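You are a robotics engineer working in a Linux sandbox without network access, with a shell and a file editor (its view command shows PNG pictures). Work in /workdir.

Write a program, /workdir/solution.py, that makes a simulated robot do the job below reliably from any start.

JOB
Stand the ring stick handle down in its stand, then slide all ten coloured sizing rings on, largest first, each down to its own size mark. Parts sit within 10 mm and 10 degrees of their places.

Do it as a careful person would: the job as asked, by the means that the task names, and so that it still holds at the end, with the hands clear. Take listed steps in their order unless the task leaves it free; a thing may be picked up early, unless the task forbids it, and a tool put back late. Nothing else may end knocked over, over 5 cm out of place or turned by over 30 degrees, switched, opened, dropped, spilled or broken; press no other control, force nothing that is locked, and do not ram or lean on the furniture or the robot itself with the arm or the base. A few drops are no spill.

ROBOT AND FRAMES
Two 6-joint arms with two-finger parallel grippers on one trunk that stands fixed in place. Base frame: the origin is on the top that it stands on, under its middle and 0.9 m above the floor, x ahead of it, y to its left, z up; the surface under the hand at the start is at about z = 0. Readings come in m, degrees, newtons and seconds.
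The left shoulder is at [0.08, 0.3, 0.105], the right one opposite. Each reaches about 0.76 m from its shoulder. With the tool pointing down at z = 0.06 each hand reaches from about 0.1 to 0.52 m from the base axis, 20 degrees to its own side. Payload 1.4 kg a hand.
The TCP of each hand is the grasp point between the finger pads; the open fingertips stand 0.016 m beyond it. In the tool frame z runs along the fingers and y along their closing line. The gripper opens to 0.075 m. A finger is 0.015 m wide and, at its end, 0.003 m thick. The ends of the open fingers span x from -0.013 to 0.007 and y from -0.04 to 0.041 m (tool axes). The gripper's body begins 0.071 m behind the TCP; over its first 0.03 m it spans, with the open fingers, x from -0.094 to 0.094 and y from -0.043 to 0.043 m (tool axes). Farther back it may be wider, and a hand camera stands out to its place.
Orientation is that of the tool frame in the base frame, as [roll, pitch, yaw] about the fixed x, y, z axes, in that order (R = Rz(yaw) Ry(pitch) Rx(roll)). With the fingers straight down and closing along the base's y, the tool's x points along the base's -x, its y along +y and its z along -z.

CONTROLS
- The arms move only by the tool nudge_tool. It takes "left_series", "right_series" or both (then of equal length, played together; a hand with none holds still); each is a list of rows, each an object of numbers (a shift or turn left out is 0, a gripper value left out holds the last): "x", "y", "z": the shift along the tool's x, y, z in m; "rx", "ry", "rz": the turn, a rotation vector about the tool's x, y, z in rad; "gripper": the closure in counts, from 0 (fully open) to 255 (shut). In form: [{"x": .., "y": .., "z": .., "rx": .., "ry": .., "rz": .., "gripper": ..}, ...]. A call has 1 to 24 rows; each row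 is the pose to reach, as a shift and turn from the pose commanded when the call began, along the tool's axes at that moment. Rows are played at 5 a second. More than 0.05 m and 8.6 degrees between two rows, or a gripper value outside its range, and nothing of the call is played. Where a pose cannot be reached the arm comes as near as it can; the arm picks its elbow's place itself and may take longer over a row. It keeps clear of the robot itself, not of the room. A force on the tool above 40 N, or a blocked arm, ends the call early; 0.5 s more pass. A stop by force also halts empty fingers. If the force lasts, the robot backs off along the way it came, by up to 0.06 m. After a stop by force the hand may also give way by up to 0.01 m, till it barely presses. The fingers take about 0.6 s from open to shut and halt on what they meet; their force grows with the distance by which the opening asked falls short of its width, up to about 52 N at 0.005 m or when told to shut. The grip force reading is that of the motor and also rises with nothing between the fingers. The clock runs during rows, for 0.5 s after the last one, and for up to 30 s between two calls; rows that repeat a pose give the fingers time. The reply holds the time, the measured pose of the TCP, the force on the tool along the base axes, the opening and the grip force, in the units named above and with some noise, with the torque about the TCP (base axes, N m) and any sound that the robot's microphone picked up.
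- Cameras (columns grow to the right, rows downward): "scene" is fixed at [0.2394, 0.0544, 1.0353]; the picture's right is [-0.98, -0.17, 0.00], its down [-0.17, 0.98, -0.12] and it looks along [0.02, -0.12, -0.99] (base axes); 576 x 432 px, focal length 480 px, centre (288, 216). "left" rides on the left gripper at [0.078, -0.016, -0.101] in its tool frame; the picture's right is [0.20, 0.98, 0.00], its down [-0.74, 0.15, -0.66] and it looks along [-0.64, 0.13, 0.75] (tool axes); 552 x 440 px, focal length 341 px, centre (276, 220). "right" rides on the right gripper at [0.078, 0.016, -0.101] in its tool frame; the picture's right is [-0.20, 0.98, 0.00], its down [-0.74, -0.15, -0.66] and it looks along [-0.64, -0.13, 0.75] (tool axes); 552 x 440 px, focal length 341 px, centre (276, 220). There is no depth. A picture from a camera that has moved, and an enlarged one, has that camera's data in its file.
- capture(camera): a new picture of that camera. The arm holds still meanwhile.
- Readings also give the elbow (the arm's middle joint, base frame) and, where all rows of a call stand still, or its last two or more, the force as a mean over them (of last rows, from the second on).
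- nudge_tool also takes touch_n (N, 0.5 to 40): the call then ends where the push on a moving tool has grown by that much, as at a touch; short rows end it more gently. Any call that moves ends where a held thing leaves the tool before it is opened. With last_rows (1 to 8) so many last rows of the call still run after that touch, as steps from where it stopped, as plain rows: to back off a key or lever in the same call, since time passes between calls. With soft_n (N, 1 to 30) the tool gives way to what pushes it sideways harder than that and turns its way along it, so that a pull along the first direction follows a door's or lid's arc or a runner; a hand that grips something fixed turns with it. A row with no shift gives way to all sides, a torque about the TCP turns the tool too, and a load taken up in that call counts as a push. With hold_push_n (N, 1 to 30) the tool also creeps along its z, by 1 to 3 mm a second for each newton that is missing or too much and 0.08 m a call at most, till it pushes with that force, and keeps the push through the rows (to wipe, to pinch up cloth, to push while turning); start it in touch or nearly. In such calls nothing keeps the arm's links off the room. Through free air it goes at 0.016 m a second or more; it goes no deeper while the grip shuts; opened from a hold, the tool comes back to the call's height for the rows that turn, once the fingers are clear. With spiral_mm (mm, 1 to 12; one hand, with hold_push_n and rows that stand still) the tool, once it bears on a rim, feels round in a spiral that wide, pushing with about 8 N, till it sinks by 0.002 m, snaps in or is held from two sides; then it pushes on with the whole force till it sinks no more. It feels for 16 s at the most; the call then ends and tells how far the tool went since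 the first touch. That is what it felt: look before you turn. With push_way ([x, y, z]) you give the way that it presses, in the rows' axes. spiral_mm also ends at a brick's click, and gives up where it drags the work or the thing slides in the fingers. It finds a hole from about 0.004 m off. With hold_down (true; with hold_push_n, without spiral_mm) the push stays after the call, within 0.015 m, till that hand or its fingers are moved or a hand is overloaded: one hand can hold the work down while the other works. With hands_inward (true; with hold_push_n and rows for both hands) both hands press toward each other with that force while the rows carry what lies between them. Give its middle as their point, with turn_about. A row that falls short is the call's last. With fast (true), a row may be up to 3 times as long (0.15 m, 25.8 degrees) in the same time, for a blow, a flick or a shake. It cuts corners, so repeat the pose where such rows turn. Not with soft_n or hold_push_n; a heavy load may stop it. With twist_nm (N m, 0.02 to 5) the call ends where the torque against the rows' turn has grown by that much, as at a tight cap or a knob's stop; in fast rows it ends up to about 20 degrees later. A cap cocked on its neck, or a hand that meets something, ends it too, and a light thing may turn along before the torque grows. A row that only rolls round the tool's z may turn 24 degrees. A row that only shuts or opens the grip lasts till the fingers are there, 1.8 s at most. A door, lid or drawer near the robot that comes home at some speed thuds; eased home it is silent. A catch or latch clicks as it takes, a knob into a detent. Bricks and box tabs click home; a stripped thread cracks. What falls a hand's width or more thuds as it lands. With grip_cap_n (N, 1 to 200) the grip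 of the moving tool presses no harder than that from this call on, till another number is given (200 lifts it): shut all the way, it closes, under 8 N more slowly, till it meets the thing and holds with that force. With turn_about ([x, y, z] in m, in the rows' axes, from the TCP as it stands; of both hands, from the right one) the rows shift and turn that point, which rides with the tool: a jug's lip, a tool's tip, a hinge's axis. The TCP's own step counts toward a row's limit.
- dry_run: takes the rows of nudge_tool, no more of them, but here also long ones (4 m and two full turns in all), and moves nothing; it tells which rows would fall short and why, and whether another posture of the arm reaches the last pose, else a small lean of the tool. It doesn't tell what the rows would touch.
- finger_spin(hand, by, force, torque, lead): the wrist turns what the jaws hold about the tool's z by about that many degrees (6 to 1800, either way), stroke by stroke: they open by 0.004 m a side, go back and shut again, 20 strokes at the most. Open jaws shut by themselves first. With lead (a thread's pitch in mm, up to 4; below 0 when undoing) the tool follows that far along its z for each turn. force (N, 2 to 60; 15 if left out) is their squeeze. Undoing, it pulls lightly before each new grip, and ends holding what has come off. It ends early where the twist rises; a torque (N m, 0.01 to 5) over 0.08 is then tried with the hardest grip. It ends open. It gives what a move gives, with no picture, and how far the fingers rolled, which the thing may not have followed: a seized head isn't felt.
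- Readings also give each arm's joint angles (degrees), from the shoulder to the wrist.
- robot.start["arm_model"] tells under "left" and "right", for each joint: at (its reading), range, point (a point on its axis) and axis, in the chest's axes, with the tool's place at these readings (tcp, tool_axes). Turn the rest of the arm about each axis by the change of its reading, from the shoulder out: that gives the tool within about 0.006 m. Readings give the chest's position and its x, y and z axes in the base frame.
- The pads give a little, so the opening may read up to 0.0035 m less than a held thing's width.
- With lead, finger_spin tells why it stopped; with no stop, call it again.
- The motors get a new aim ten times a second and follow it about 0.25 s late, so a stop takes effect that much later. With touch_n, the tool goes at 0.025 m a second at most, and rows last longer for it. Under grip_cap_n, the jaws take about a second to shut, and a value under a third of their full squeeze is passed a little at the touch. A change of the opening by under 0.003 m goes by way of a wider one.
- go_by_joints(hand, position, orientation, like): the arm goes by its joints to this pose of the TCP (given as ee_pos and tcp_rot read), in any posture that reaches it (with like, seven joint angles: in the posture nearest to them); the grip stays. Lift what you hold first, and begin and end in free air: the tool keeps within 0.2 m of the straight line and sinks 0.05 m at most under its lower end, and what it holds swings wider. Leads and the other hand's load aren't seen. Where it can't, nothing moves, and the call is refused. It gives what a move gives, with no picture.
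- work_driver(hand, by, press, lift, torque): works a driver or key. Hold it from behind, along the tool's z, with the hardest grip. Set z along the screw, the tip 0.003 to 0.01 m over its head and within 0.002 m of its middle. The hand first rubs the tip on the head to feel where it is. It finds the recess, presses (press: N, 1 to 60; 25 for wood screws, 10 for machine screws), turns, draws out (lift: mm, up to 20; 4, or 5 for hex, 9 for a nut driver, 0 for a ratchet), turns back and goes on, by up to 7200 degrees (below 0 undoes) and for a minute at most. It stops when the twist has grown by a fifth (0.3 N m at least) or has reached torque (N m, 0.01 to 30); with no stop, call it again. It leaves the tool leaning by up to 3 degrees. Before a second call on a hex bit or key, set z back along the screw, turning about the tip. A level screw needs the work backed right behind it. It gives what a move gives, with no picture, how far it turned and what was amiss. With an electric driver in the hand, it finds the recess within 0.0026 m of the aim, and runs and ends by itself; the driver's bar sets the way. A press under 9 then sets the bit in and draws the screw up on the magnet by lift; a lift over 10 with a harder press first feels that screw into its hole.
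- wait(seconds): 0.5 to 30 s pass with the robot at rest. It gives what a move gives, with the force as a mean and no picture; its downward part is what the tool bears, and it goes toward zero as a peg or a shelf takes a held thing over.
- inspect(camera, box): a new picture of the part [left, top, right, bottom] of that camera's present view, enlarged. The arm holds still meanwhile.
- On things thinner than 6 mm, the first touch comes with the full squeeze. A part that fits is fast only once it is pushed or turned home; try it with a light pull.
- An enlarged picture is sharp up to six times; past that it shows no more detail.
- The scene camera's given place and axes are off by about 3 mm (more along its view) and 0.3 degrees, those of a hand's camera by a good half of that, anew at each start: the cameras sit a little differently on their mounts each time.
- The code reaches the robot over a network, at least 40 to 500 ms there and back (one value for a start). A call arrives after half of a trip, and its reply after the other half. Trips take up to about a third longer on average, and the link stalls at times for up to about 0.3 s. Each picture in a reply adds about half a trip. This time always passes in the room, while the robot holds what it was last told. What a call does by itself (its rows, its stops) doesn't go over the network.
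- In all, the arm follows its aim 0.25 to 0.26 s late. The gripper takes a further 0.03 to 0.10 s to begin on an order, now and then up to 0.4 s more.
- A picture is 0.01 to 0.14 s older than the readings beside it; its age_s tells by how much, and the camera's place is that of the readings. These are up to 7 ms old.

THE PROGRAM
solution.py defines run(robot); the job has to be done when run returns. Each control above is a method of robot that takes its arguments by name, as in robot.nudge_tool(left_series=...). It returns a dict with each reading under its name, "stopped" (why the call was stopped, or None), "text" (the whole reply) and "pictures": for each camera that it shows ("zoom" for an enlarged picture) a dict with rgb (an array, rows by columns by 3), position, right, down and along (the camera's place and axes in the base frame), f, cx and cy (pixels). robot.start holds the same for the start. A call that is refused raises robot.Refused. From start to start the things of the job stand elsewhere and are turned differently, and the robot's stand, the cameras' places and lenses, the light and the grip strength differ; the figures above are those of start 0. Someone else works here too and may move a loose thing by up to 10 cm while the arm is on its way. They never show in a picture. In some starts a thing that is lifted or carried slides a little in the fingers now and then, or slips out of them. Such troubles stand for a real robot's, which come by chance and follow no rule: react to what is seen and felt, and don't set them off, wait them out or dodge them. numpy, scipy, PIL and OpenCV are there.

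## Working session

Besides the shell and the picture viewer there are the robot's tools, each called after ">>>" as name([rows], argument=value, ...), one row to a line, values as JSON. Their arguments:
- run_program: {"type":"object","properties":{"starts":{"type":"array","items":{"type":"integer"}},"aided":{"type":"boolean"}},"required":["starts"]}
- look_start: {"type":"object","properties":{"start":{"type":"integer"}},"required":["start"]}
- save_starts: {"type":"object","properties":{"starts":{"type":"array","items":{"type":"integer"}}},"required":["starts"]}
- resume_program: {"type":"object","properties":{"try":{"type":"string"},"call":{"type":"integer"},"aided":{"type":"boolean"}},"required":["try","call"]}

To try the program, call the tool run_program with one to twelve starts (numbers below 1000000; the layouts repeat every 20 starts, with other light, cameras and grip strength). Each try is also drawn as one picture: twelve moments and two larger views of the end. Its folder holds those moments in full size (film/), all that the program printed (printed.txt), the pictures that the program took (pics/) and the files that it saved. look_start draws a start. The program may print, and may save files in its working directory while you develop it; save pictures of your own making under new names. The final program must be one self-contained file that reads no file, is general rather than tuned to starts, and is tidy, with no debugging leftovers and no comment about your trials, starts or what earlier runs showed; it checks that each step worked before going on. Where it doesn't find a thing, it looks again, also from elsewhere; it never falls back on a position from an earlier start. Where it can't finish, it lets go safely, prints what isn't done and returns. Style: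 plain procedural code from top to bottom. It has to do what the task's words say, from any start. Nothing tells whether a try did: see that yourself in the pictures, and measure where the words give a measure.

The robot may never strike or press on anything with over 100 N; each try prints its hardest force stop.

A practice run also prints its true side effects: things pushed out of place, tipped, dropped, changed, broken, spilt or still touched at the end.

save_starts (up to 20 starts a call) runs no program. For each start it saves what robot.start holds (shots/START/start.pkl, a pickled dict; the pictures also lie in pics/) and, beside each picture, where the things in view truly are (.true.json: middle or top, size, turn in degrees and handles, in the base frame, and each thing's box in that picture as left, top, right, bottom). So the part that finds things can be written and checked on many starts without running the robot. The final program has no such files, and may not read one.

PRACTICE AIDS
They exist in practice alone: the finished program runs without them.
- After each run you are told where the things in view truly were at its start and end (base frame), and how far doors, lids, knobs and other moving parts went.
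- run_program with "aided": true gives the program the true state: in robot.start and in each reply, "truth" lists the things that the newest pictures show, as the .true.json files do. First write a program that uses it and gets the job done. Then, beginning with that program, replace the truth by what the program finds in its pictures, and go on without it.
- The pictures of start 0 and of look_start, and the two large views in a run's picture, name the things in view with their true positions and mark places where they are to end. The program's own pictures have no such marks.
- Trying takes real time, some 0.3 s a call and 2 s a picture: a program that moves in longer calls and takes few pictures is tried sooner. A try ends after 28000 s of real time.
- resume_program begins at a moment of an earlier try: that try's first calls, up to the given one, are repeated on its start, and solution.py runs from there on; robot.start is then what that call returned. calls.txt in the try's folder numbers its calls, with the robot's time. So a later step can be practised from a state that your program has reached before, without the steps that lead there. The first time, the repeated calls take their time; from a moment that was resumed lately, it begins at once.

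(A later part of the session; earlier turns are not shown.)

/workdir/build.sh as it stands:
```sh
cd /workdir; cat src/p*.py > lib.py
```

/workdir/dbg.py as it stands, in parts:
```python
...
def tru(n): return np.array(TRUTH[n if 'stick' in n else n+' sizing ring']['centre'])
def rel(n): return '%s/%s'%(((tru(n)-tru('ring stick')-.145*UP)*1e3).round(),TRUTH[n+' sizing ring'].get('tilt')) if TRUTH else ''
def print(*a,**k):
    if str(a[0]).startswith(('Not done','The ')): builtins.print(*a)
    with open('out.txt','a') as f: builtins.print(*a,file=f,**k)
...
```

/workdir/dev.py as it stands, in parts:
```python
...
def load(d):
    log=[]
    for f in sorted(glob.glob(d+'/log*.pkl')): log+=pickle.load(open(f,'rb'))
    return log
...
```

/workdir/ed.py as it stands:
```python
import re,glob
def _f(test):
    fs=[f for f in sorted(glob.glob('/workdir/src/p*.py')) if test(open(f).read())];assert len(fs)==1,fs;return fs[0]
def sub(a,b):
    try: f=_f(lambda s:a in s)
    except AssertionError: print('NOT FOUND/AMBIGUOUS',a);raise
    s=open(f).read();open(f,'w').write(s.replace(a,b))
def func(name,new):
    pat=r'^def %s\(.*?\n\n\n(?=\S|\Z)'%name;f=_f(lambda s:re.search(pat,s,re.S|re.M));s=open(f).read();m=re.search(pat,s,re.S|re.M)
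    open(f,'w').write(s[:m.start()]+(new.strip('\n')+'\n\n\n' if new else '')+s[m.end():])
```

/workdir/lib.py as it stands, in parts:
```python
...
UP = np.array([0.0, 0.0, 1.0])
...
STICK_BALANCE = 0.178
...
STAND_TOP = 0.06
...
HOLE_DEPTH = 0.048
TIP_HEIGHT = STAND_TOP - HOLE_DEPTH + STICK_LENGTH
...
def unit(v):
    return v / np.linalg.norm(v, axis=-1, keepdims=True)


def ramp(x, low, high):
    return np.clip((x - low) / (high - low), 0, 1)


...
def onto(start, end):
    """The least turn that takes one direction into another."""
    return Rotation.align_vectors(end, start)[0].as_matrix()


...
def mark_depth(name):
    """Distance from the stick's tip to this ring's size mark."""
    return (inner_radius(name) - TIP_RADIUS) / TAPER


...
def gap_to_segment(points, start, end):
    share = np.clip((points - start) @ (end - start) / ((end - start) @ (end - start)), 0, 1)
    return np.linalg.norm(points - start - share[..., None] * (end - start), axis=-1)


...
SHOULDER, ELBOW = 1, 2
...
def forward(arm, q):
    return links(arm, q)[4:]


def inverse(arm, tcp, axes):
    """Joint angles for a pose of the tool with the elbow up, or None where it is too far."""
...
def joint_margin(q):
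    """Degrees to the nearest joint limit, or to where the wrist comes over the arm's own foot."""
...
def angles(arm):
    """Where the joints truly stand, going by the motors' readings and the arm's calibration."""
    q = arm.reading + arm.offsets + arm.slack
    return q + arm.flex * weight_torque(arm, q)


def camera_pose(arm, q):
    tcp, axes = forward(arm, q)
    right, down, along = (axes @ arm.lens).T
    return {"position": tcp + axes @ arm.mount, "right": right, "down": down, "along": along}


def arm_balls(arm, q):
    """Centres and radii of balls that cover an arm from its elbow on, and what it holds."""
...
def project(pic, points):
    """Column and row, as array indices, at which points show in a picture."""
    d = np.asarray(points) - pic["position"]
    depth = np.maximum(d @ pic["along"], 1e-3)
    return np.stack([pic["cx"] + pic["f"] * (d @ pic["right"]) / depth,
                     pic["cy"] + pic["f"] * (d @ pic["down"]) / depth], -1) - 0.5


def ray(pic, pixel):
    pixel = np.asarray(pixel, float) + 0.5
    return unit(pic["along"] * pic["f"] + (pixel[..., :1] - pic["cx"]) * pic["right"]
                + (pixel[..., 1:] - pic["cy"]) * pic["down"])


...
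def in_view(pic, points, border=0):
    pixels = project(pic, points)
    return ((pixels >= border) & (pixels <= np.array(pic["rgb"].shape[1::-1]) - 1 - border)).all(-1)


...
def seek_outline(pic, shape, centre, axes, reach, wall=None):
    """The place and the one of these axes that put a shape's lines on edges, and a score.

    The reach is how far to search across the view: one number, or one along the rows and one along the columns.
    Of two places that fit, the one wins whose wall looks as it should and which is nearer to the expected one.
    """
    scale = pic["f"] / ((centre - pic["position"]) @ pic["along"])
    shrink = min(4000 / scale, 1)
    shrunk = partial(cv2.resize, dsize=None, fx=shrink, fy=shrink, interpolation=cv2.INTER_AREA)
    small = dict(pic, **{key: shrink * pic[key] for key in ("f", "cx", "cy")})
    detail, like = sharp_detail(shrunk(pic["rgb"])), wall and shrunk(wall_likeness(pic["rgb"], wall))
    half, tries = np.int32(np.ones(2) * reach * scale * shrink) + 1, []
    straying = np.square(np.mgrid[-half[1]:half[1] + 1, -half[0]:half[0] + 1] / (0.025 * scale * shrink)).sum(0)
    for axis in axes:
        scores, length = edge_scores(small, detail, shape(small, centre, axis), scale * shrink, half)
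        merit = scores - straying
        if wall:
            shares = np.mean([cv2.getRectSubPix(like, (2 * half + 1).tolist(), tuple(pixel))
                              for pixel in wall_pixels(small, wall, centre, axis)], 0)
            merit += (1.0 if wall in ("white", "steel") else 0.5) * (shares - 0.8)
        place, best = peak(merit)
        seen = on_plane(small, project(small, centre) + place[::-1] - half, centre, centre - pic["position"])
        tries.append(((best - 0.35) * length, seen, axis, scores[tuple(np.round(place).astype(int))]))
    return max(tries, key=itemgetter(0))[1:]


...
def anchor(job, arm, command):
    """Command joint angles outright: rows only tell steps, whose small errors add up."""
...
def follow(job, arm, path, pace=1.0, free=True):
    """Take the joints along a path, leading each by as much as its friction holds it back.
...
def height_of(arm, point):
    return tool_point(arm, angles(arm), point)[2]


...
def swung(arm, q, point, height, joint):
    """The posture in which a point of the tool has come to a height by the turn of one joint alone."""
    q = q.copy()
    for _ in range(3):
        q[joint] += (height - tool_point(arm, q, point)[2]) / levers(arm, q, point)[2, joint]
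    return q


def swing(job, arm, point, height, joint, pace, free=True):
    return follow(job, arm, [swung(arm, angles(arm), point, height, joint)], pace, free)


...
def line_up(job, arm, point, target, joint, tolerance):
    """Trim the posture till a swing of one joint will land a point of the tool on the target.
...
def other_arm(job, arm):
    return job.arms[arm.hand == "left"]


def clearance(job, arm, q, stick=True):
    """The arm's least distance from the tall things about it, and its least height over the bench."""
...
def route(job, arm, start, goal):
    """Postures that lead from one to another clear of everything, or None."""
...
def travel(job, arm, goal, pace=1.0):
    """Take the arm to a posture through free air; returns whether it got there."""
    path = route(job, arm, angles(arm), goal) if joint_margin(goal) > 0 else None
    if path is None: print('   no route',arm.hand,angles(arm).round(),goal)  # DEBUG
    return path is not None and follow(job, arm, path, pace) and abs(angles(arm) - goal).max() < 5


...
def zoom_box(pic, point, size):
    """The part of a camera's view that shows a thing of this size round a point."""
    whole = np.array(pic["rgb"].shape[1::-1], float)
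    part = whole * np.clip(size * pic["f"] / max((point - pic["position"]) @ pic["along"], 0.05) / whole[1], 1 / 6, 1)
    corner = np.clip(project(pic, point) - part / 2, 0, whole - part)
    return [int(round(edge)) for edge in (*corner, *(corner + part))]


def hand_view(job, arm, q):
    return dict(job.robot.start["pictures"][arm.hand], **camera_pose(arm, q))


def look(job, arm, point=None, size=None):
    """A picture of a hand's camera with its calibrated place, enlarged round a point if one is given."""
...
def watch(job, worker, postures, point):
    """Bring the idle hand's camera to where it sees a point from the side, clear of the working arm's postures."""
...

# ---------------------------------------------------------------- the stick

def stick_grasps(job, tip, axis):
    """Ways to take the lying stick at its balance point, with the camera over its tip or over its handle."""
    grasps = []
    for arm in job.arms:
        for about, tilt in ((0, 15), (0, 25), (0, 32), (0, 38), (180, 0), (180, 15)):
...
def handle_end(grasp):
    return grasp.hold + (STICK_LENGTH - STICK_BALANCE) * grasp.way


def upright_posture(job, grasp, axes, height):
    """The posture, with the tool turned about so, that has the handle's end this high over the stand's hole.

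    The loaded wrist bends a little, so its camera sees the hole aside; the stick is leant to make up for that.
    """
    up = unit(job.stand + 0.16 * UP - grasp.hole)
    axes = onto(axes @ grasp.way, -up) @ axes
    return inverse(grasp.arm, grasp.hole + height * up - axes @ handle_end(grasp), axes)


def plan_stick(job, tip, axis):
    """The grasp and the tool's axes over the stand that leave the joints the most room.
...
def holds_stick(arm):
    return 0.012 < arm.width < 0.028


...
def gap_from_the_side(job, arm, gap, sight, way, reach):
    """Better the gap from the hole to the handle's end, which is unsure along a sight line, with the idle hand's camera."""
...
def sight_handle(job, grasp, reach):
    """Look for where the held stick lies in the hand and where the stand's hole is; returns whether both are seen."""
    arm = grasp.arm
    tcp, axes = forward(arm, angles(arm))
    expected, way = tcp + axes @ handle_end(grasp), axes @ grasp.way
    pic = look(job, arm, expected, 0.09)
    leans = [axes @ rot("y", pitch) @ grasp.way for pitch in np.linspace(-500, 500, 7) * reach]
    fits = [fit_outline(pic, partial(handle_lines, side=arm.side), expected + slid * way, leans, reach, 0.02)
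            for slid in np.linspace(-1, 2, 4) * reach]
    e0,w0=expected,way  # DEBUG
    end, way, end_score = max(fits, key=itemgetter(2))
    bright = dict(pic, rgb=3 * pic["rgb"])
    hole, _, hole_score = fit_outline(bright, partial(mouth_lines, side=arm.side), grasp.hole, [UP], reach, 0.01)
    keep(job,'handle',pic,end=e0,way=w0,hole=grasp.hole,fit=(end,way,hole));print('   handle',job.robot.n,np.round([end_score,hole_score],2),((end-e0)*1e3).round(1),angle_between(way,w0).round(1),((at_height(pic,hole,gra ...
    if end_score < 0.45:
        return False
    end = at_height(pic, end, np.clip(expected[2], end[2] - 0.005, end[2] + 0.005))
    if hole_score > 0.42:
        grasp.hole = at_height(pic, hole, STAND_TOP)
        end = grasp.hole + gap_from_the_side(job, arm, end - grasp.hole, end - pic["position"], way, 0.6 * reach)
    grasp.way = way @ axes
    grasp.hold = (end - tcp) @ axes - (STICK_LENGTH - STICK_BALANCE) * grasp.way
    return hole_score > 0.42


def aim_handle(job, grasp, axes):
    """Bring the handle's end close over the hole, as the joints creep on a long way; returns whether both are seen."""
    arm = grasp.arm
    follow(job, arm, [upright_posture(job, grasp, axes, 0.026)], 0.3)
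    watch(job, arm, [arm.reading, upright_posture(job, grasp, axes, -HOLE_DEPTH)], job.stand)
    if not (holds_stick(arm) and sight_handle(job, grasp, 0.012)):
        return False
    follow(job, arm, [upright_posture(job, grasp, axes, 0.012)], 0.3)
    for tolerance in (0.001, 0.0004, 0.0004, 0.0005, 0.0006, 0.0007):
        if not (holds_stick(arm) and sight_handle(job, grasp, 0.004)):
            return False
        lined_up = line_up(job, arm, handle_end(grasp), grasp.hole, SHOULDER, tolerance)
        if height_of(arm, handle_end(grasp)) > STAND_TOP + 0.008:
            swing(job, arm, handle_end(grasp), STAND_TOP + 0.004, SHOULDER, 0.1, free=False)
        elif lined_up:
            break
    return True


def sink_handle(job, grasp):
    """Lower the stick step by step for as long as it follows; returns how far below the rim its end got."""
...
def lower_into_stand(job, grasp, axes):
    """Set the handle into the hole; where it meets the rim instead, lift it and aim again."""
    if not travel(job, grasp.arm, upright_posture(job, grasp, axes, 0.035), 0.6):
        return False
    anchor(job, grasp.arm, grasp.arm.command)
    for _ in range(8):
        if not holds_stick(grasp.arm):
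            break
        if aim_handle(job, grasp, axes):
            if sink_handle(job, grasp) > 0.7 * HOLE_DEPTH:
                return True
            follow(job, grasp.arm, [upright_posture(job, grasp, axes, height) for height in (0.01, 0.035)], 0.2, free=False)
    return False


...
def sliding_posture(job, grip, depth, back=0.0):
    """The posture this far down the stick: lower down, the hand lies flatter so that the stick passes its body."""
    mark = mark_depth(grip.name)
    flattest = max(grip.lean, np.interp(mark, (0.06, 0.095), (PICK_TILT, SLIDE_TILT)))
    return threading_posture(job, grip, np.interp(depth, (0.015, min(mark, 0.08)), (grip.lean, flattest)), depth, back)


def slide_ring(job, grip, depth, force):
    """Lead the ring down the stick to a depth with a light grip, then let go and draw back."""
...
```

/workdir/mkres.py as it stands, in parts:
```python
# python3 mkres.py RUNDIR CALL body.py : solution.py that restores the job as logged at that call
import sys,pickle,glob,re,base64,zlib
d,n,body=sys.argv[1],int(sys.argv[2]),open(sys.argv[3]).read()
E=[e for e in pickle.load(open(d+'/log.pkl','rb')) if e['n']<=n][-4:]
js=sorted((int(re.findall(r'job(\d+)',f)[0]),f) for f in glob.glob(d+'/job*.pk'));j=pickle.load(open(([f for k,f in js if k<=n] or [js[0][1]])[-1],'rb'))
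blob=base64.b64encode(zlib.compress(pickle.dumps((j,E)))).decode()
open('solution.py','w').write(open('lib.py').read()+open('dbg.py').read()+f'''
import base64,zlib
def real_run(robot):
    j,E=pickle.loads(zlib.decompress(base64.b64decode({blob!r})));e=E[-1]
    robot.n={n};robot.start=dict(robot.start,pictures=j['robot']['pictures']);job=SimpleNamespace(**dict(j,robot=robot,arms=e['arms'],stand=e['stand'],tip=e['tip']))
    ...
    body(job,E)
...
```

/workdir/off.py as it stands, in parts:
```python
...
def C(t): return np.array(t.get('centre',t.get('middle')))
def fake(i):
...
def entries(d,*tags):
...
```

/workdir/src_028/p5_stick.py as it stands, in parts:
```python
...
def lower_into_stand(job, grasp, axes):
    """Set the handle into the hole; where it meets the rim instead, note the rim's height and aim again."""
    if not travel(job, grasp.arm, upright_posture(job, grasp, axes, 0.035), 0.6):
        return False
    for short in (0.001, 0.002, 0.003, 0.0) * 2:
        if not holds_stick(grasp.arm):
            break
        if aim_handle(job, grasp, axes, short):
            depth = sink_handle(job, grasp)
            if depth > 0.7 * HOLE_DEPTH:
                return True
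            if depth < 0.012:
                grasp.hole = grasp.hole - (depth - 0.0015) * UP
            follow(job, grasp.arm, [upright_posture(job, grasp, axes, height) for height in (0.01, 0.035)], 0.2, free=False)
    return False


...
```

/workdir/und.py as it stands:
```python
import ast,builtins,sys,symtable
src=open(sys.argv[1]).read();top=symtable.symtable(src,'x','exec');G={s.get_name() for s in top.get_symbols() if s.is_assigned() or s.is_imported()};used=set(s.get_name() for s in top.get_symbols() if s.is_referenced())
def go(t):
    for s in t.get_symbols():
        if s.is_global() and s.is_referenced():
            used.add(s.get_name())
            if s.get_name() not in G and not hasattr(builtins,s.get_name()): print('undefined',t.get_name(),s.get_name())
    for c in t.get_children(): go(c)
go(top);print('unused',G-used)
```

```bash
cd /workdir && grep -E "ST|neck" runs/030_start66/out.txt | sed 's/  */ /g'
```

```text
 neck [0.75 0.76] [ 0.6 -0.1 -0.1] [ 0.3 -0.2 0.8] 0.13 [0.06, 0.351]
ST start 246 [ 29.74 51.03 53.44 65.65 157.99 -102.22] [-0.09 -1.7 -0.51 -0.49 3.02 0.01] [-0.029 0.013 -1. ] 2
 neck [0.77 0.77] [ 1.7 -0.7 0.5] [ 1.5 -0.7 1. ] 0.09 [0.06, 0.351]
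ST -0.001 249 [ 29.72 51.14 53.36 65.36 157.99 -102.42] [-0.07 -1.11 -0.68 -0.12 3.03 0.11] [-0.028 0.012 -1. ] 2
 neck [0.76 0.78] [ 2.1 -0.7 1. ] [ 2.1 -0.7 1. ] 0.05 [0.06, 0.351]
ST -0.002 252 [ 29.72 51.14 53.38 65.07 157.99 -102.61] [-0.07 -0.87 -0.78 -0.12 3.02 0.11] [-0.027 0.012 -1. ] 2
 neck [0.77 0.79] [ 3. -1.2 1.1] [ 3. -1.1 1. ] 0.09 [0.06, 0.351]
ST -0.003 255 [ 29.65 51.14 53.39 64.77 157.99 -102.71] [-0. -0.76 -0.76 -0.12 3.02 0.01] [-0.024 0.01 -1. ] 2
 neck [0.75 0.79] [ 4.9 -2. 1.1] [ 4.9 -1.9 0.9] 0.04 [0.06, 0.351]
ST -0.004 258 [ 29.7 51.17 53.39 64.21 158.01 -103. ] [-0.05 -0.66 -0.77 0.15 3. 0.2 ] [-0.019 0.008 -1. ] 1
 neck [0.75 0.79] [ 5.6 -1.7 0.8] [ 5.5 -1.6 0.9] 0.16 [0.06, 0.351]
ST -0.006 261 [ 29.7 51.36 53.31 64.02 158.32 -102.99] [-0.05 -0.6 -0.67 -0.25 2.71 -0.09] [-0.015 0.011 -1. ] 2
 neck [0.75 0.8 ] [ 7.2 -1.9 0.3] [ 7. -2. 0.9] 0.14 [0.06, 0.351]
ST -0.01 264 [ 29.69 51.44 53.45 63.46 158.53 -103.17] [-0.04 -0.04 -0.9 0.15 2.82 0.1 ] [-0.011 0.013 -1. ] 2
```

```bash
cd /workdir && python3 - <<'E'
from ed import *
func('upright_posture','''
def upright_posture(job, grasp, axes, height):
    """The posture, with the tool turned about so, that has the handle's end this high over the stand's hole.

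    The handle fits closely, so it enters leaning, with one edge first, and comes upright as it sinks.
    The loaded wrist bends a little, so its camera sees the hole aside; the stick is turned to make up for that.
    """
    lean = ENTRY_LEAN * ramp(height, -0.022, -0.005) * unit((job.stand - grasp.arm.root) * [1, 1, 0])
    axes = onto(axes @ grasp.way, unit(grasp.hole - job.stand - 0.16 * (UP + lean))) @ axes
    return inverse(grasp.arm, grasp.hole + height * UP - axes @ handle_end(grasp), axes)
''')
sub('''# ---------------------------------------------------------------- the stick

''','''# ---------------------------------------------------------------- the stick

ENTRY_LEAN = 0.1


''')
func('aim_handle','''
def aim_handle(job, grasp, axes):
    """Bring the handle's end close over the hole, its low edge well inside; returns whether both are seen."""
    arm = grasp.arm
    follow(job, arm, [upright_posture(job, grasp, axes, 0.026)], 0.3)
    grasp.watched = watch(job, arm, [arm.reading, swung(arm, arm.reading, handle_end(grasp), 0.01, SHOULDER)], job.stand)
    if not (holds_stick(arm) and sight_handle(job, grasp, 0.012)):
        return False
    follow(job, arm, [upright_posture(job, grasp, axes, 0.012)], 0.3)
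    for tolerance in (0.001, 0.0006, 0.0006, 0.0007, 0.0008):
        if not (holds_stick(arm) and sight_handle(job, grasp, 0.004)):
            return False
        target = grasp.hole + 0.0011 * unit(forward(arm, angles(arm))[1] @ grasp.way * [1, 1, 0])
        lined_up = line_up(job, arm, handle_end(grasp), target, SHOULDER, tolerance)
        if height_of(arm, handle_end(grasp)) > STAND_TOP + 0.009:
            swing(job, arm, handle_end(grasp), STAND_TOP + 0.005, SHOULDER, 0.1, free=False)
        elif lined_up:
            break
    return True
''')
sub('''        end = grasp.hole + gap_from_the_side(''','''    if hole_score > 0.42 and grasp.watched:
        end = grasp.hole + gap_from_the_side(''')
sub('''def ray(pic, pixel):''','''def scale_at(pic, point):
    """Pixels for each metre across the view at a point."""
    return pic["f"] / max((point - pic["position"]) @ pic["along"], 0.05)


def ray(pic, pixel):''')
sub('''scale = pic["f"] / ((centre - pic["position"]) @ pic["along"])''','''scale = scale_at(pic, centre)''')
sub('''size * pic["f"] / max((point - pic["position"]) @ pic["along"], 0.05) / whole[1]''','''size * scale_at(pic, point) / whole[1]''')
E
sh build.sh; cat > s5.py <<'E'
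from off import *
import lib
st=pickle.load(open('shots/0/start.pkl','rb'))
def tr(job,arm,q,pace=1):
    if route(job,arm,angles(arm),q) is None: return False
    job.got=q;return True
lib.travel=tr
for i in range(20):
    job=fake(i);job.robot=SimpleNamespace(start=st);t=job.T['ring stick'];c=C(t)
    axis=unit(np.array([-1,0,.029]))
    o=[]
    for ax in (axis*[-1,1,1],):
        g,axes=plan_stick(job,c-.145*ax,ax)
        if axes is None: o.append('noplan');continue
        arm=g.arm;arm.load=np.array([[*(g.hold + (f - STICK_BALANCE) * g.way), 0.014] for f in np.linspace(0.01, 0.278, 13)]);arm.width=.021
        q=arm.reading=upright_posture(job,g,axes,.026);o+=[arm.hand,g.tilt,q.round(),round(min(joint_margin(upright_posture(job,g,axes,h)) for h in (.035,0,-.055)))]
        for k in range(3):
            if watch(job,arm,[q,swung(arm,q,handle_end(g),.01,SHOULDER)],job.stand):
                w=job.stand-camera_pose(other_arm(job,arm),job.got)['position'];o.append('%.2f/%.2f'%(np.linalg.norm(w),unit(w)[2]))
            else: o.append('FAIL')
    print(i,*o)
E
OMP_NUM_THREADS=1 python3 s5.py
```

```text
0 left 32 [ 10.  11. 101.  66.  33.  99.] 19 0.25/-0.10 0.30/-0.24 0.25/-0.25
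1 right 32 [  73.   25.   82.   66.  147. -104.] 14 FAIL FAIL FAIL
2 right 25 [ 30.  36.  70.  68.  26. 102.] 14 0.32/-0.48 0.26/-0.42 0.30/-0.37
3 right 32 [30. 20. 89. 69. 33. 99.] 17 0.33/-0.53 0.25/-0.22 0.36/-0.53
4 left 38 [ 60.   4. 104.  70. 141. -98.] 16 0.42/-0.32 0.49/-0.44 0.39/-0.42
5 right 32 [ -1.   9. 103.  66.  33.  98.] 20 0.35/-0.24 0.32/-0.18 0.26/-0.22
6 left 25 [ -8.  55.  39.  78.  26. 105.] 7 0.33/-0.21 0.42/-0.29 0.39/-0.11
7 left 32 [ 10.  10. 102.  65.  33.  99.] 19 0.25/-0.10 0.30/-0.24 0.25/-0.25
8 left 32 [  74.   11.  100.   64.  147. -101.] 17 FAIL FAIL 0.42/-0.57
9 right 32 [ 66.  24.  84.  71. 147. -97.] 15 0.39/-0.43 FAIL 0.35/-0.58
10 right 32 [ 4. 17. 93. 68. 33. 98.] 18 0.33/-0.25 0.29/-0.23 0.27/-0.23
11 left 32 [ 35.   2. 111.  64. 146. -99.] 19 0.48/-0.17 0.45/-0.13 0.47/-0.18
12 right 32 [18. 20. 90. 71. 33. 95.] 15 0.30/-0.33 0.25/-0.15 0.32/-0.19
13 left 32 [ -2.   2. 111.  67.  33.  96.] 19 0.35/-0.24 0.32/-0.18 0.35/-0.18
14 left 32 [  51.   39.   61.   72.  147. -106.] 12 0.47/-0.36 0.47/-0.35 0.50/-0.37
15 left 32 [ 56.   8. 104.  66. 147. -98.] 20 0.44/-0.30 0.39/-0.09 0.43/-0.26
16 left 32 [ 13.  32.  72.  69.  33. 104.] 14 0.27/-0.20 0.29/-0.18 0.26/-0.14
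17 left 38 [ -2.  16.  90.  69.  39. 103.] 15 0.38/-0.22 0.34/-0.20 0.29/-0.23
18 right 32 [ 75.  -3. 116.  64. 146. -99.] 19 0.37/-0.36 0.38/-0.28 0.37/-0.49
19 left 32 [  59.    4.  108.   63.  146. -101.] 17 0.43/-0.31 0.40/-0.27 0.41/-0.27
```

```bash
cd /workdir && python3 - <<'E'
from ed import *
func('watch','''
def side_views(job, arm, point, other_eye):
    """Postures that show a point from near by, a little above and across another camera's view, the best first."""
    options = []
    for q in job.chance.uniform([-40, -50, 30, -30, 50, -20], [110, 40, 150, 82, 130, 20], (6000, 6)):
        pic = hand_view(job, arm, q)
        way = point - pic["position"]
        if in_view(pic, point, 55) and project(pic, point)[1] < 0.6 * pic["cy"] and joint_margin(q) > 8:
            options.append((max(np.linalg.norm(way), 0.25) + 0.7 * abs(unit(way)[2] + 0.2)
                            + 0.5 * (unit(way[:2]) @ unit((point - other_eye)[:2])) ** 2, q))
    return [q for _, q in sorted(options, key=itemgetter(0))]


def watch(job, worker, postures, point):
    """Bring the idle hand's camera to where it sees a point from the side, clear of the working arm's postures."""
    arm, before = other_arm(job, worker), worker.reading
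    centres, radii = arm_balls(worker, postures[0])
    beside = np.linalg.norm(centres - point, axis=1) > 0.06
    for need in (0.06, 0.05, 0.04):
        for q in side_views(job, arm, point, camera_pose(worker, postures[0])["position"]):
            room = []
            for worker.reading in postures:
                room.append(min(clearance(job, arm, q)))
            worker.reading = before
            in_sight = (gap_to_segment(centres, camera_pose(arm, q)["position"], point) - radii)[beside].min() > 0.005
            if min(room) > need and in_sight and travel(job, arm, q):
                return True
    return False
''')
E
sh build.sh; sed -i 's/for i in range(20):/for i in (1,4,8,9,18):/; s/for ax in (axis\*\[-1,1,1\],):/for ax in (axis*[-1,1,1],):/' s5.py; OMP_NUM_THREADS=1 python3 s5.py; grep "== stick" runs/029*/out.txt; python3 - <<'E'
from off import *
for e in entries('runs/029_start64','handle'): print([a.reading for a in e['arms']])
E
```

```text
1 right 32 [  73.   25.   82.   66.  147. -104.] 14 FAIL 0.30/-0.55 FAIL
4 left 38 [ 60.   4. 104.  70. 141. -98.] 16 0.42/-0.32 0.49/-0.44 0.39/-0.42
8 left 32 [  74.   11.  100.   64.  147. -101.] 17 0.32/-0.57 0.37/-0.54 0.34/-0.41
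9 right 32 [ 66.  24.  84.  71. 147. -97.] 15 0.39/-0.43 0.35/-0.58 0.39/-0.38
18 right 32 [ 75.  -3. 116.  64. 146. -99.] 19 0.37/-0.36 0.38/-0.28 0.37/-0.49
runs/029_start60/out.txt:== stick 127 left 32 [ 41.  56.  49.  50. 110.  36.] True
runs/029_start61/out.txt:== stick 128 right 32 [ 22.  33.  91.  27. 101.  19.] True
runs/029_start62/out.txt:== stick 126 right 32 [ -6.  26. 101.  22.  87.  -5.] True
runs/029_start64/out.txt:== stick 128 right 32 [ 29.  36.  85.  30. 104.  25.] True
runs/029_start66/out.txt:== stick 126 left 25 [ 29.  47.  62.  48. 101.  26.] True
runs/029_start66/out.txt:== stick 511 left 25 [ 29.  49.  60.  49. 101.  26.] True
runs/029_start71/out.txt:== stick 128 left 32 [ 30.  41.  77.  34. 105.  26.] True
[array([-84.626, -25.123,  94.263,  79.789,  90.321,   0.294]), array([  77.599,   38.989,   61.591,   62.798,  150.104, -107.2  ])]
```

```bash
cd /workdir && python3 - <<'E'
from ed import *
sub('''            if sink_handle(job, grasp) > 0.7 * HOLE_DEPTH:
                return True
''','''            depth = sink_handle(job, grasp)
            if depth > 0.7 * HOLE_DEPTH:
                return True
            if depth < 0.006:
                grasp.hold = grasp.hold - depth * grasp.way
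''')
sub("where it meets the rim instead, lift it and aim again.","where it meets the rim instead, note its length from that and aim again.")
E
sh build.sh; cat > t_stick.py <<'E'

def lower_into_stand(job, grasp, axes):
    travel(job, grasp.arm, upright_posture(job, grasp, axes, 0.035), 0.6);anchor(job, grasp.arm, grasp.arm.command)
    for _ in range(4):
        if aim_handle(job, grasp, axes):
            sink_handle(job, grasp)
            follow(job, grasp.arm, [upright_posture(job, grasp, axes, h) for h in (-.02,0.01, 0.035) if h+.06>height_of(grasp.arm,handle_end(grasp))], 0.2, free=False)
    raise SystemExit
def real_run(robot,r=real_run):
    try: r(robot)
    except SystemExit: pass
E
cat lib.py dbg.py t_stick.py > solution.py; python3 und.py solution.py
```

```text
unused {'GRIP2'}
```

>>> run_program(starts=[61,64,66,48,51], aided=true)

```text
start 61: the program ran to its end; ended at 470 s after 241 calls; force stops 0; side effects: ring stick is still touched; picture: runs/031_start61/film.png
truly, at the start (base frame, m): ring stick stand middle [0.337, 0.033, 0.03], turned -141.0 degrees; ring stick middle [0.487, -0.136, 0.01], turned 90.0 degrees; black sizing ring middle [0.311, 0.224, 0.004], turned -36.0 degrees; blue sizing ring middle [0.367, 0.146, 0.004], turned -41.0 degrees; purple sizing ring middle [0.526, -0.02, 0.004], turned 155.0 degrees; green sizing ring middle [0.387, -0.083, 0.004], turned 68.0 degrees; teal sizing ring middle [0.297, -0.177, 0.004], turned 148.0 degrees; white sizing ring middle [0.232, -0.283, 0.01], turned -8.0 degrees; orange sizing ring middle [0.379, -0.187, 0.004], turned 128.0 degrees; red sizing ring middle [0.395, -0.335, 0.004], turned 21.0 degrees; pink sizing ring middle [0.292, -0.096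, 0.004], turned 70.0 degrees; brass wire spool middle [0.502, 0.27, 0.011], turned -90.0 degrees; wrapped bead ring middle [0.455, 0.387, 0.004], turned -90.0 degrees; steel bench block middle [0.33, 0.4, 0.01], turned -82.0 degrees; brass wire middle [0.575, -0.28, 0.001]; wire nippers handle middle [0.555, 0.176, 0.007], turned to 20.0 degrees (shut 20.0, open 0.0)
truly, at the end (base frame, m): ring stick stand middle [0.337, 0.033, 0.03], turned -141.0 degrees; ring stick middle [0.345, 0.043, 0.242], turned -109.0 degrees; black sizing ring middle [0.311, 0.224, 0.004], turned -36.0 degrees; blue sizing ring middle [0.367, 0.146, 0.004], turned -41.0 degrees; purple sizing ring middle [0.526, -0.02, 0.004], turned 155.0 degrees; green sizing ring middle [0.387, -0.083, 0.004], turned 68.0 degrees; teal sizing ring middle [0.297, -0.177, 0.004], turned 148.0 degrees; white sizing ring middle [0.232, -0.283, 0.01], turned -8.0 degrees; orange sizing ring middle [0.379, -0.187, 0.004], turned 128.0 degrees; red sizing ring middle [0.395, -0.335, 0.004], turned 21.0 degrees; pink sizing ring middle [0.292, -0.096, 0.004], turned 70.0 degrees; steel bench block middle [0.33, 0.4, 0.01], turned -82.0 degrees; ring size board middle [0.218, 0.068, 0.003], turned -90.0 degrees; wrapped bead ring middle [0.455, 0.387, 0.004], turned -90.0 degrees; stone bead middle [0.507, 0.028, 0.003], turned -94.0 degrees; brass wire spool middle [0.502, 0.27, 0.011], turned -90.0 degrees
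truly, parts that move: wire nippers handle turns from 20 (shut) to 0 (open) degrees: 20 at the start, 20 to 20 on the way, 20 at the end; chain-nose pliers handle turns from 34 (shut) to 0 (open) degrees: 34 at the start, 34 to 34 on the way, 34 at the end; green ring box lid turns from 0 (shut) to 95 (open) degrees: -0 at the start, -0 to -0 on the way, -0 at the end

start 64: the program ran to its end; ended at 526 s after 276 calls; force stops 0; side effects: ring stick is still touched; picture: runs/031_start64/film.png
truly, at the start (base frame, m): ring stick stand middle [0.341, 0.127, 0.03], turned -100.0 degrees; ring stick middle [0.487, -0.086, 0.01], turned 90.0 degrees; black sizing ring middle [0.228, 0.243, 0.008], turned -68.0 degrees; blue sizing ring middle [0.325, -0.172, 0.004], turned -118.0 degrees; purple sizing ring middle [0.513, -0.041, 0.004], turned 76.0 degrees; green sizing ring middle [0.455, 0.194, 0.004], turned -167.0 degrees; teal sizing ring middle [0.218, -0.331, 0.01], turned -171.0 degrees; white sizing ring middle [0.205, -0.171, 0.01], turned 19.0 degrees; orange sizing ring middle [0.454, -0.303, 0.004], turned 86.0 degrees; yellow sizing ring middle [0.348, -0.273, 0.004], turned 6.0 degrees; red sizing ring middle [0.308, -0.01, 0.004], turned 85.0 degrees; pink sizing ring middle [0.267, -0.068, 0.004], turned 113.0 degrees; brass wire spool middle [0.502, 0.32, 0.011], turned -90.0 degrees; wrapped bead ring middle [0.455, 0.437, 0.004], turned -90.0 degrees; wire tail middle [0.481, 0.428, 0.0], turned -90.0 degrees; wire nippers handle middle [0.555, 0.226, 0.007], turned to 20.0 degrees (shut 20.0, open 0.0)
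truly, at the end (base frame, m): ring stick stand middle [0.34, 0.127, 0.03], turned -100.0 degrees; ring stick middle [0.347, 0.14, 0.241], turned -102.0 degrees; black sizing ring middle [0.228, 0.243, 0.008], turned -68.0 degrees; blue sizing ring middle [0.325, -0.172, 0.004], turned -118.0 degrees; purple sizing ring middle [0.513, -0.041, 0.004], turned 76.0 degrees; green sizing ring middle [0.455, 0.194, 0.004], turned -167.0 degrees; teal sizing ring middle [0.218, -0.331, 0.01], turned -171.0 degrees; white sizing ring middle [0.205, -0.171, 0.01], turned 19.0 degrees; orange sizing ring middle [0.454, -0.303, 0.004], turned 86.0 degrees; yellow sizing ring middle [0.348, -0.273, 0.004], turned 6.0 degrees; red sizing ring middle [0.308, -0.01, 0.004], turned 85.0 degrees; pink sizing ring middle [0.267, -0.068, 0.004], turned 113.0 degrees; ring size board middle [0.211, 0.108, 0.003], turned -80.0 degrees; wrapped bead ring middle [0.455, 0.437, 0.004], turned -90.0 degrees; stone bead middle [0.507, 0.078, 0.003], turned -94.0 degrees; brass wire spool middle [0.502, 0.32, 0.011], turned -90.0 degrees
truly, parts that move: wire nippers handle turns from 20 (shut) to 0 (open) degrees: 20 at the start, 20 to 20 on the way, 20 at the end; chain-nose pliers handle turns from 34 (shut) to 0 (open) degrees: 34 at the start, 34 to 34 on the way, 34 at the end; green ring box lid turns from 0 (shut) to 95 (open) degrees: -0 at the start, -0 to -0 on the way, -0 at the end

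start 66: the program ran to its end; ended at 487 s after 267 calls; force stops 0; side effects: ring stick is still touched; picture: runs/031_start66/film.png
truly, at the start (base frame, m): ring stick stand middle [0.581, 0.204, 0.03], turned 172.0 degrees; ring stick middle [0.487, 0.064, 0.01], turned 90.0 degrees; black sizing ring middle [0.218, 0.094, 0.004], turned 50.0 degrees; blue sizing ring middle [0.344, 0.415, 0.004], turned -140.0 degrees; purple sizing ring middle [0.332, -0.005, 0.004], turned 112.0 degrees; green sizing ring middle [0.396, 0.007, 0.004], turned 93.0 degrees; teal sizing ring middle [0.323, 0.331, 0.004], turned 47.0 degrees; white sizing ring middle [0.388, -0.101, 0.004], turned -79.0 degrees; orange sizing ring middle [0.438, -0.002, 0.004], turned 89.0 degrees; yellow sizing ring middle [0.289, 0.016, 0.004], turned -139.0 degrees; red sizing ring middle [0.392, 0.113, 0.004], turned -144.0 degrees; pink sizing ring middle [0.313, 0.08, 0.004], turned 95.0 degrees; stone bead middle [0.507, 0.228, 0.003], turned -94.0 degrees; ring size board middle [0.226, 0.265, 0.003], turned -90.0 degrees; wire nippers handle middle [0.555, 0.376, 0.007], turned to 20.0 degrees (shut 20.0, open 0.0); wire nippers middle [0.575, 0.345, 0.007], turned -142.0 degrees
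truly, at the end (base frame, m): ring stick stand middle [0.581, 0.204, 0.03], turned 172.0 degrees; ring stick middle [0.595, 0.202, 0.244], turned -47.0 degrees; blue sizing ring middle [0.344, 0.415, 0.004], turned -140.0 degrees; teal sizing ring middle [0.323, 0.331, 0.004], turned 47.0 degrees; white sizing ring middle [0.388, -0.101, 0.004], turned -79.0 degrees; orange sizing ring middle [0.438, -0.002, 0.004], turned 89.0 degrees; red sizing ring middle [0.392, 0.113, 0.004], turned -144.0 degrees; pink sizing ring middle [0.313, 0.08, 0.004], turned 95.0 degrees; ring size board middle [0.226, -0.065, 0.003], turned -90.0 degrees; brass wire middle [0.575, -0.08, 0.001]; stone bead middle [0.507, 0.228, 0.003], turned -94.0 degrees; threaded bead middle [0.597, 0.006, 0.003], turned -8.0 degrees; wire nippers middle [0.575, 0.345, 0.007], turned -142.0 degrees; wire nippers handle middle [0.555, 0.376, 0.007], turned to 20.0 degrees (shut 20.0, open 0.0); chain-nose pliers handle middle [0.584, -0.251, 0.005], turned to 34.0 degrees (shut 34.0, open 0.0); chain-nose pliers middle [0.585, -0.292, 0.005], turned -170.0 degrees
truly, parts that move: wire nippers handle turns from 20 (shut) to 0 (open) degrees: 20 at the start, 20 to 20 on the way, 20 at the end; chain-nose pliers handle turns from 34 (shut) to 0 (open) degrees: 34 at the start, 34 to 34 on the way, 34 at the end

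start 48: the program ran to its end; ended at 419 s after 223 calls; force stops 0; side effects: ring stick is still touched; picture: runs/031_start48/film.png
truly, at the start (base frame, m): ring stick stand middle [0.309, 0.027, 0.03], turned 129.0 degrees; ring stick middle [0.437, -0.086, 0.01], turned 90.0 degrees; black sizing ring middle [0.289, 0.127, 0.004], turned 15.0 degrees; blue sizing ring middle [0.201, -0.146, 0.01], turned -67.0 degrees; purple sizing ring middle [0.407, 0.071, 0.004], turned -107.0 degrees; green sizing ring middle [0.409, 0.013, 0.004], turned -109.0 degrees; teal sizing ring middle [0.264, 0.202, 0.004], turned -112.0 degrees; white sizing ring middle [0.19, -0.059, 0.004], turned 123.0 degrees; orange sizing ring middle [0.307, -0.197, 0.004], turned -148.0 degrees; yellow sizing ring middle [0.268, -0.312, 0.004], turned 47.0 degrees; red sizing ring middle [0.373, -0.135, 0.004], turned 22.0 degrees; pink sizing ring middle [0.359, -0.198, 0.004], turned -112.0 degrees; brass wire spool middle [0.452, 0.32, 0.011], turned -90.0 degrees; wire nippers handle middle [0.505, 0.226, 0.007], turned to 20.0 degrees (shut 20.0, open 0.0); wrapped bead ring middle [0.405, 0.437, 0.004], turned -90.0 degrees; wire tail middle [0.431, 0.428, 0.0], turned -90.0 degrees
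truly, at the end (base frame, m): ring stick stand middle [0.309, 0.027, 0.03], turned 129.0 degrees; ring stick middle [0.316, 0.039, 0.241], turned 18.0 degrees; black sizing ring middle [0.289, 0.127, 0.004], turned 15.0 degrees; blue sizing ring middle [0.201, -0.146, 0.01], turned -67.0 degrees; purple sizing ring middle [0.407, 0.071, 0.004], turned -107.0 degrees; green sizing ring middle [0.409, 0.013, 0.004], turned -109.0 degrees; teal sizing ring middle [0.264, 0.202, 0.004], turned -112.0 degrees; white sizing ring middle [0.19, -0.059, 0.004], turned 123.0 degrees; orange sizing ring middle [0.307, -0.197, 0.004], turned -148.0 degrees; yellow sizing ring middle [0.268, -0.312, 0.004], turned 47.0 degrees; red sizing ring middle [0.373, -0.135, 0.004], turned 22.0 degrees; pink sizing ring middle [0.359, -0.198, 0.004], turned -112.0 degrees; ring size board middle [0.176, 0.115, 0.003], turned -90.0 degrees; stone bead middle [0.457, 0.078, 0.003], turned -94.0 degrees; ring size board middle [0.176, -0.215, 0.003], turned -90.0 degrees; wire nippers middle [0.525, 0.195, 0.007], turned -142.0 degrees
truly, parts that move: wire nippers handle turns from 20 (shut) to 0 (open) degrees: 20 at the start, 20 to 20 on the way, 20 at the end; chain-nose pliers handle turns from 34 (shut) to 0 (open) degrees: 34 at the start, 34 to 34 on the way, 34 at the end; green ring box lid turns from 0 (shut) to 95 (open) degrees: -0 at the start, -0 to -0 on the way, -0 at the end

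start 51: the program ran to its end; ended at 454 s after 257 calls; force stops 0; side effects: ring stick is still touched; picture: runs/031_start51/film.png
truly, at the start (base frame, m): ring stick stand middle [0.385, 0.271, 0.03], turned 8.0 degrees; ring stick middle [0.487, 0.064, 0.01], turned 90.0 degrees; black sizing ring middle [0.263, 0.36, 0.01], turned -121.0 degrees; blue sizing ring middle [0.449, 0.167, 0.004], turned -137.0 degrees; purple sizing ring middle [0.345, 0.121, 0.004], turned 145.0 degrees; green sizing ring middle [0.237, 0.27, 0.01], turned -82.0 degrees; teal sizing ring middle [0.367, -0.061, 0.004], turned -169.0 degrees; white sizing ring middle [0.415, -0.205, 0.004], turned -113.0 degrees; orange sizing ring middle [0.3, 0.049, 0.004], turned 90.0 degrees; red sizing ring middle [0.316, -0.005, 0.004], turned 115.0 degrees; pink sizing ring middle [0.22, 0.059, 0.01], turned 99.0 degrees; stone bead middle [0.507, 0.228, 0.003], turned -94.0 degrees; ring size board middle [0.251, 0.278, 0.003], turned -88.0 degrees; wire nippers handle middle [0.555, 0.376, 0.007], turned to 20.0 degrees (shut 20.0, open 0.0); wire nippers middle [0.575, 0.345, 0.007], turned -142.0 degrees; chain-nose pliers handle middle [0.584, -0.251, 0.005], turned to 34.0 degrees (shut 34.0, open 0.0)
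truly, at the end (base frame, m): ring stick stand middle [0.385, 0.271, 0.03], turned 8.0 degrees; ring stick middle [0.397, 0.271, 0.242], turned -157.0 degrees; black sizing ring middle [0.263, 0.36, 0.01], turned -121.0 degrees; blue sizing ring middle [0.449, 0.167, 0.004], turned -137.0 degrees; purple sizing ring middle [0.345, 0.121, 0.004], turned 145.0 degrees; green sizing ring middle [0.237, 0.27, 0.01], turned -82.0 degrees; teal sizing ring middle [0.367, -0.061, 0.004], turned -169.0 degrees; white sizing ring middle [0.415, -0.205, 0.004], turned -113.0 degrees; orange sizing ring middle [0.3, 0.049, 0.004], turned 90.0 degrees; red sizing ring middle [0.316, -0.005, 0.004], turned 115.0 degrees; pink sizing ring middle [0.22, 0.059, 0.01], turned 99.0 degrees; ring size board middle [0.251, 0.278, 0.003], turned -88.0 degrees; ring size board middle [0.211, -0.065, 0.003], turned -87.0 degrees; stone bead middle [0.507, 0.228, 0.003], turned -94.0 degrees; wire nippers handle middle [0.555, 0.376, 0.007], turned to 20.0 degrees (shut 20.0, open 0.0); wire nippers middle [0.575, 0.345, 0.007], turned -142.0 degrees
truly, parts that move: wire nippers handle turns from 20 (shut) to 0 (open) degrees: 20 at the start, 20 to 20 on the way, 20 at the end; chain-nose pliers handle turns from 34 (shut) to 0 (open) degrees: 34 at the start, 34 to 34 on the way, 34 at the end
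```

```bash
cd /workdir; sh brief.sh runs/031_start* | sed 's/<END.*//' | cut -c1-250
```

```text
runs/031_start48 SURVEY SURVEY 
 stick@127r32 c0.76 hhhh sink-16 sink-26 sink-39 sink-48 hhh sink-17 sink-25 sink-40 sink-48 hhh sink-16 sink-25 sink-38 sink-48 hhhh sink-18 sink-26 sink-39 sink-48 
runs/031_start51 SURVEY SURVEY 
 stick@128l32 c0.78 hhhhh sink-13 sink-22 sink-37 sink-48 hhhh sink-15 sink-26 sink-38 sink-48 hhhhh sink-14 sink-24 sink-40 sink-48 hhhh sink-17 sink-24 sink-37 sink-47 
runs/031_start61 SURVEY SURVEY 
 stick@128r32 c0.75 hhhhhh sink-14 sink-25 sink-36 sink-48 hhh sink-16 sink-25 sink-39 sink-47 hhh sink-17 sink-26 sink-37 sink-48 hhhhh sink-16 sink-26 sink-37 sink-48 
runs/031_start64 SURVEY SURVEY 
 stick@128r25 c0.74 hhhhh sink-15 sink-25 sink-38 sink-49 hhhh sink-14 sink-23 sink-39 sink-49 hhhhhh sink-14 sink-25 sink-41 sink-48 hhhhhh sink-1 
runs/031_start66 SURVEY SURVEY 
 stick@126l32 c0.81 hhhhhh sink-19 sink-31 sink-36 sink-48 hhh sink-18 sink-28 sink-37 sink-48 hhhh sink-18 sink-29 sink-43 sink-47 hh sink-21 sink-28 sink-41 sink-47 
```

```bash
cd /workdir && tail -22 runs/029_start61/out.txt | cut -c1-170; grep -h "seat" runs/029_start*/out.txt runs/022*/out.txt | awk '{print}' | wc -l; python3 - <<'E'
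import glob,re,numpy as np
np.set_printoptions(precision=1,suppress=True,linewidth=200)
for d in sorted(glob.glob('runs/022*')+glob.glob('runs/029*')):
    t=open(d+'/out.txt').read();last={};n=None
    for l in t.splitlines():
        if l.startswith('=='): n=l.split()[1]
        if l.startswith('   seat'): last[n]=float(l.split('[')[1].split(']')[0])
    E=eval(re.findall(r'END (.*)',t)[0])
    if len(last)==10: print(d,np.array(list(last.values()))-E)
E
python3 - <<'E'
import pickle
for e in pickle.load(open('/workdir/runs/029_start61/log.pkl','rb'))[-5:]: print(e['tag'],e['n'])
E
```

```text
   held 0.71 [ 0.4 -0.4  2.6] 0.8 paint 0.94
   sight 651 [0.71 0.76 0.82 0.65] [-3.3  1.6 15.2] true [-2.  2. 15.]/1 tip [ 2.5 -0.6 -0.5] discord -2.1
         tap [ 0.   -0.   -0.    0.19 -0.16  0.  ] [ 0.    0.    0.    1.66 -1.45  0.  ] [ 0.03 -0.04 -0.01  0.12 -0.21  0.  ]
      line_up [5.7 0.9 0.1]
   held 0.67 [ 0.1  0.9 -0.2] 1.3 paint 0.93
   sight 655 [0.67 0.77 0.83 0.66] [ 2.9 -0.1 15.3] true [ 3.  0. 15.]/1 tip [ 1.3 -1.3 -0.4] discord -2.0
         tap [ 0.   -0.   -0.    0.   -0.59  0.08] [ 0.    0.    0.    0.   -2.44  1.31] [-0.02  0.03 -0.   -0.02 -0.49  0.1 ]
         tap [ 0.    0.   -0.    0.07 -0.14  0.  ] [ 0.    0.    0.    1.46 -1.46  0.  ] [ 0.03 -0.04 -0.01  0.21 -0.11  0.  ]
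         tap [ 0.   -0.    0.   -0.19 -0.    0.  ] [ 0.    0.    0.   -1.67  0.    0.  ] [ 0.05 -0.    0.    0.    0.02 -0.01]
         tap [ 0.   -0.    0.   -0.19 -0.06  0.  ] [ 0.    0.    0.   -2.16 -1.29  0.  ] [ 0.08  0.01 -0.   -0.21 -0.04  0.01]
      line_up [2.1 0.6 0.7 0.7 0.1]
   held 0.68 [-0.1  0.1  0.1] 0.3 paint 0.93
   sight 661 [0.68 0.75 0.83 0.66] [ 1.4 -1.9 15.7] true [ 2. -2. 15.]/1 tip [ 1.4 -0.9 -0.6] discord -2.0
      line_up [0.3]
   on [ -2.1   2.  -10.9]
   low [-0.2  0.4  9.8] 58.7 0.0181
   seat 1.44 [7.9] [  0.   0. -51.]/1 2
   anchor [-0.04 -0.01  0.    0.01 -0.15  0.01] [ 0.01 -0.21 -0.13 -0.02 -0.15  0.1 ]
   anchor [-0.    0.01 -0.   -0.02  0.   -0.  ] [ 0.03 -0.1  -0.17 -0.03 -0.06 -0.02]
tip 0.88 [0.063 0.052 0.   ]
cpu 101.775082827
END [5, 6, 7, 5, 5, 4, 4, 5, 6, 8]
112
runs/022_start48 [ 1.  -1.   0.1 -0.3 -0.6 -1.9  3.5 -1.3 -0.1 -1.2]
runs/022_start49 [ 0.8 -1.8 -2.4 -1.6  2.3 -0.1  0.8  0.2  0.1 -1.9]
runs/022_start50 [-0.7  1.7 -0.6  0.4  0.1 -1.   0.4  0.2  0.6 -0.8]
runs/022_start51 [-2.4 -1.9 -1.1 -1.6 -1.6 -1.6 -1.4 -1.5 -0.6 -0.4]
runs/022_start52 [-0.5  0.9 -0.1  0.4 -0.7 -0.2  0.3 -0.1  0.  -1. ]
runs/029_start60 [ 1.4  0.7 -0.1  0.6  0.5  0.4  0.3 -0.2 -1.  -1.1]
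runs/029_start61 [ 2.8  1.7  0.4  2.7  1.3 -1.6  1.6 -0.5  2.  -0.1]
runs/029_start62 [ 0.5 -0.5  0.2  3.5 -0.3 -2.  -0.6 -0.5 -0.4  0. ]
runs/029_start66 [ 0.4  2.   0.3 -2.4  0.4  0.   0.8 -2.3  0.3 -0.4]
runs/029_start71 [-0.5  1.1  2.2  0.1  1.   0.6  0.4  0.4  0.3  0.3]
side 655
own 661
side 661
seat 668
tipscene 675
```

```bash
cd /workdir && cat > b2.py <<'E'
def body(job,E):
    g=[e for e in E if 'grip' in e][-1]['grip'];g.arm=arm=job.arms[g.arm.hand=='right']
    def st(t):
        look(job,other_arm(job,arm));print('ST',t,g.name,round((tru(g.name)[2]-TIP_HEIGHT+mark_depth(g.name))*1e3,1),rel(g.name),tru('ring stick'))
    st('start')
    for name in ('teal','yellow','green','orange'):
        g.name=name;mark=mark_depth(name);st('before')
        travel(job,arm,sliding_posture(job,g,mark-.006,.05))
        for force in (3,8,20):
            follow(job, arm, [sliding_posture(job, g, mark - .005, back) for back in (0.04, 0.02, 0)], 0.3)
            slide_ring(job, g, mark + 0.004, force);st(force)
E
python3 mkres.py runs/029_start61 668 b2.py
```

```text
(no output)
```

>>> resume_program(try="029_start61", call=668, aided=true)

```text
start 61: the program ran to its end; ended at 1576 s after 93 calls; force stops 0; side effects: none; picture: runs/032_start61/film.png
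truly, at the start (base frame, m): ring stick stand middle [0.337, 0.033, 0.03], turned -141.0 degrees; ring stick middle [0.487, -0.136, 0.01], turned 90.0 degrees; black sizing ring middle [0.311, 0.224, 0.004], turned -36.0 degrees; blue sizing ring middle [0.367, 0.146, 0.004], turned -41.0 degrees; purple sizing ring middle [0.526, -0.02, 0.004], turned 155.0 degrees; green sizing ring middle [0.387, -0.083, 0.004], turned 68.0 degrees; teal sizing ring middle [0.297, -0.177, 0.004], turned 148.0 degrees; white sizing ring middle [0.232, -0.283, 0.01], turned -8.0 degrees; orange sizing ring middle [0.379, -0.187, 0.004], turned 128.0 degrees; red sizing ring middle [0.395, -0.335, 0.004], turned 21.0 degrees; pink sizing ring middle [0.292, -0.096, 0.004], turned 70.0 degrees; brass wire spool middle [0.502, 0.27, 0.011], turned -90.0 degrees; wrapped bead ring middle [0.455, 0.387, 0.004], turned -90.0 degrees; steel bench block middle [0.33, 0.4, 0.01], turned -82.0 degrees; brass wire middle [0.575, -0.28, 0.001]; wire nippers handle middle [0.555, 0.176, 0.007], turned to 20.0 degrees (shut 20.0, open 0.0)
truly, at the end (base frame, m): ring stick stand middle [0.337, 0.033, 0.03], turned -141.0 degrees; ring stick middle [0.337, 0.033, 0.157], turned 16.0 degrees; blue sizing ring middle [0.337, 0.033, 0.125], turned -51.0 degrees; purple sizing ring middle [0.337, 0.033, 0.22], turned 174.0 degrees; teal sizing ring middle [0.337, 0.033, 0.249], turned 174.0 degrees; white sizing ring middle [0.337, 0.033, 0.207], turned 24.0 degrees; yellow sizing ring middle [0.337, 0.033, 0.235], turned -36.0 degrees; ring size board middle [0.218, 0.067, 0.003], turned -90.0 degrees; stone bead middle [0.507, 0.028, 0.003], turned -94.0 degrees; wire nippers handle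 middle [0.555, 0.176, 0.007], turned to 20.0 degrees (shut 20.0, open 0.0); brass wire spool middle [0.502, 0.27, 0.011], turned -90.0 degrees; wire nippers middle [0.575, 0.145, 0.007], turned -142.0 degrees; ring size board middle [0.21, -0.23, 0.003], turned -85.0 degrees; steel bench block middle [0.33, 0.4, 0.01], turned -82.0 degrees; wrapped bead ring middle [0.455, 0.387, 0.004], turned -90.0 degrees; threaded bead middle [0.597, -0.194, 0.003], turned -8.0 degrees
truly, parts that move: wire nippers handle turns from 20 (shut) to 0 (open) degrees: 20 at the start, 20 to 20 on the way, 20 at the end; chain-nose pliers handle turns from 34 (shut) to 0 (open) degrees: 34 at the start, 34 to 34 on the way, 34 at the end
```

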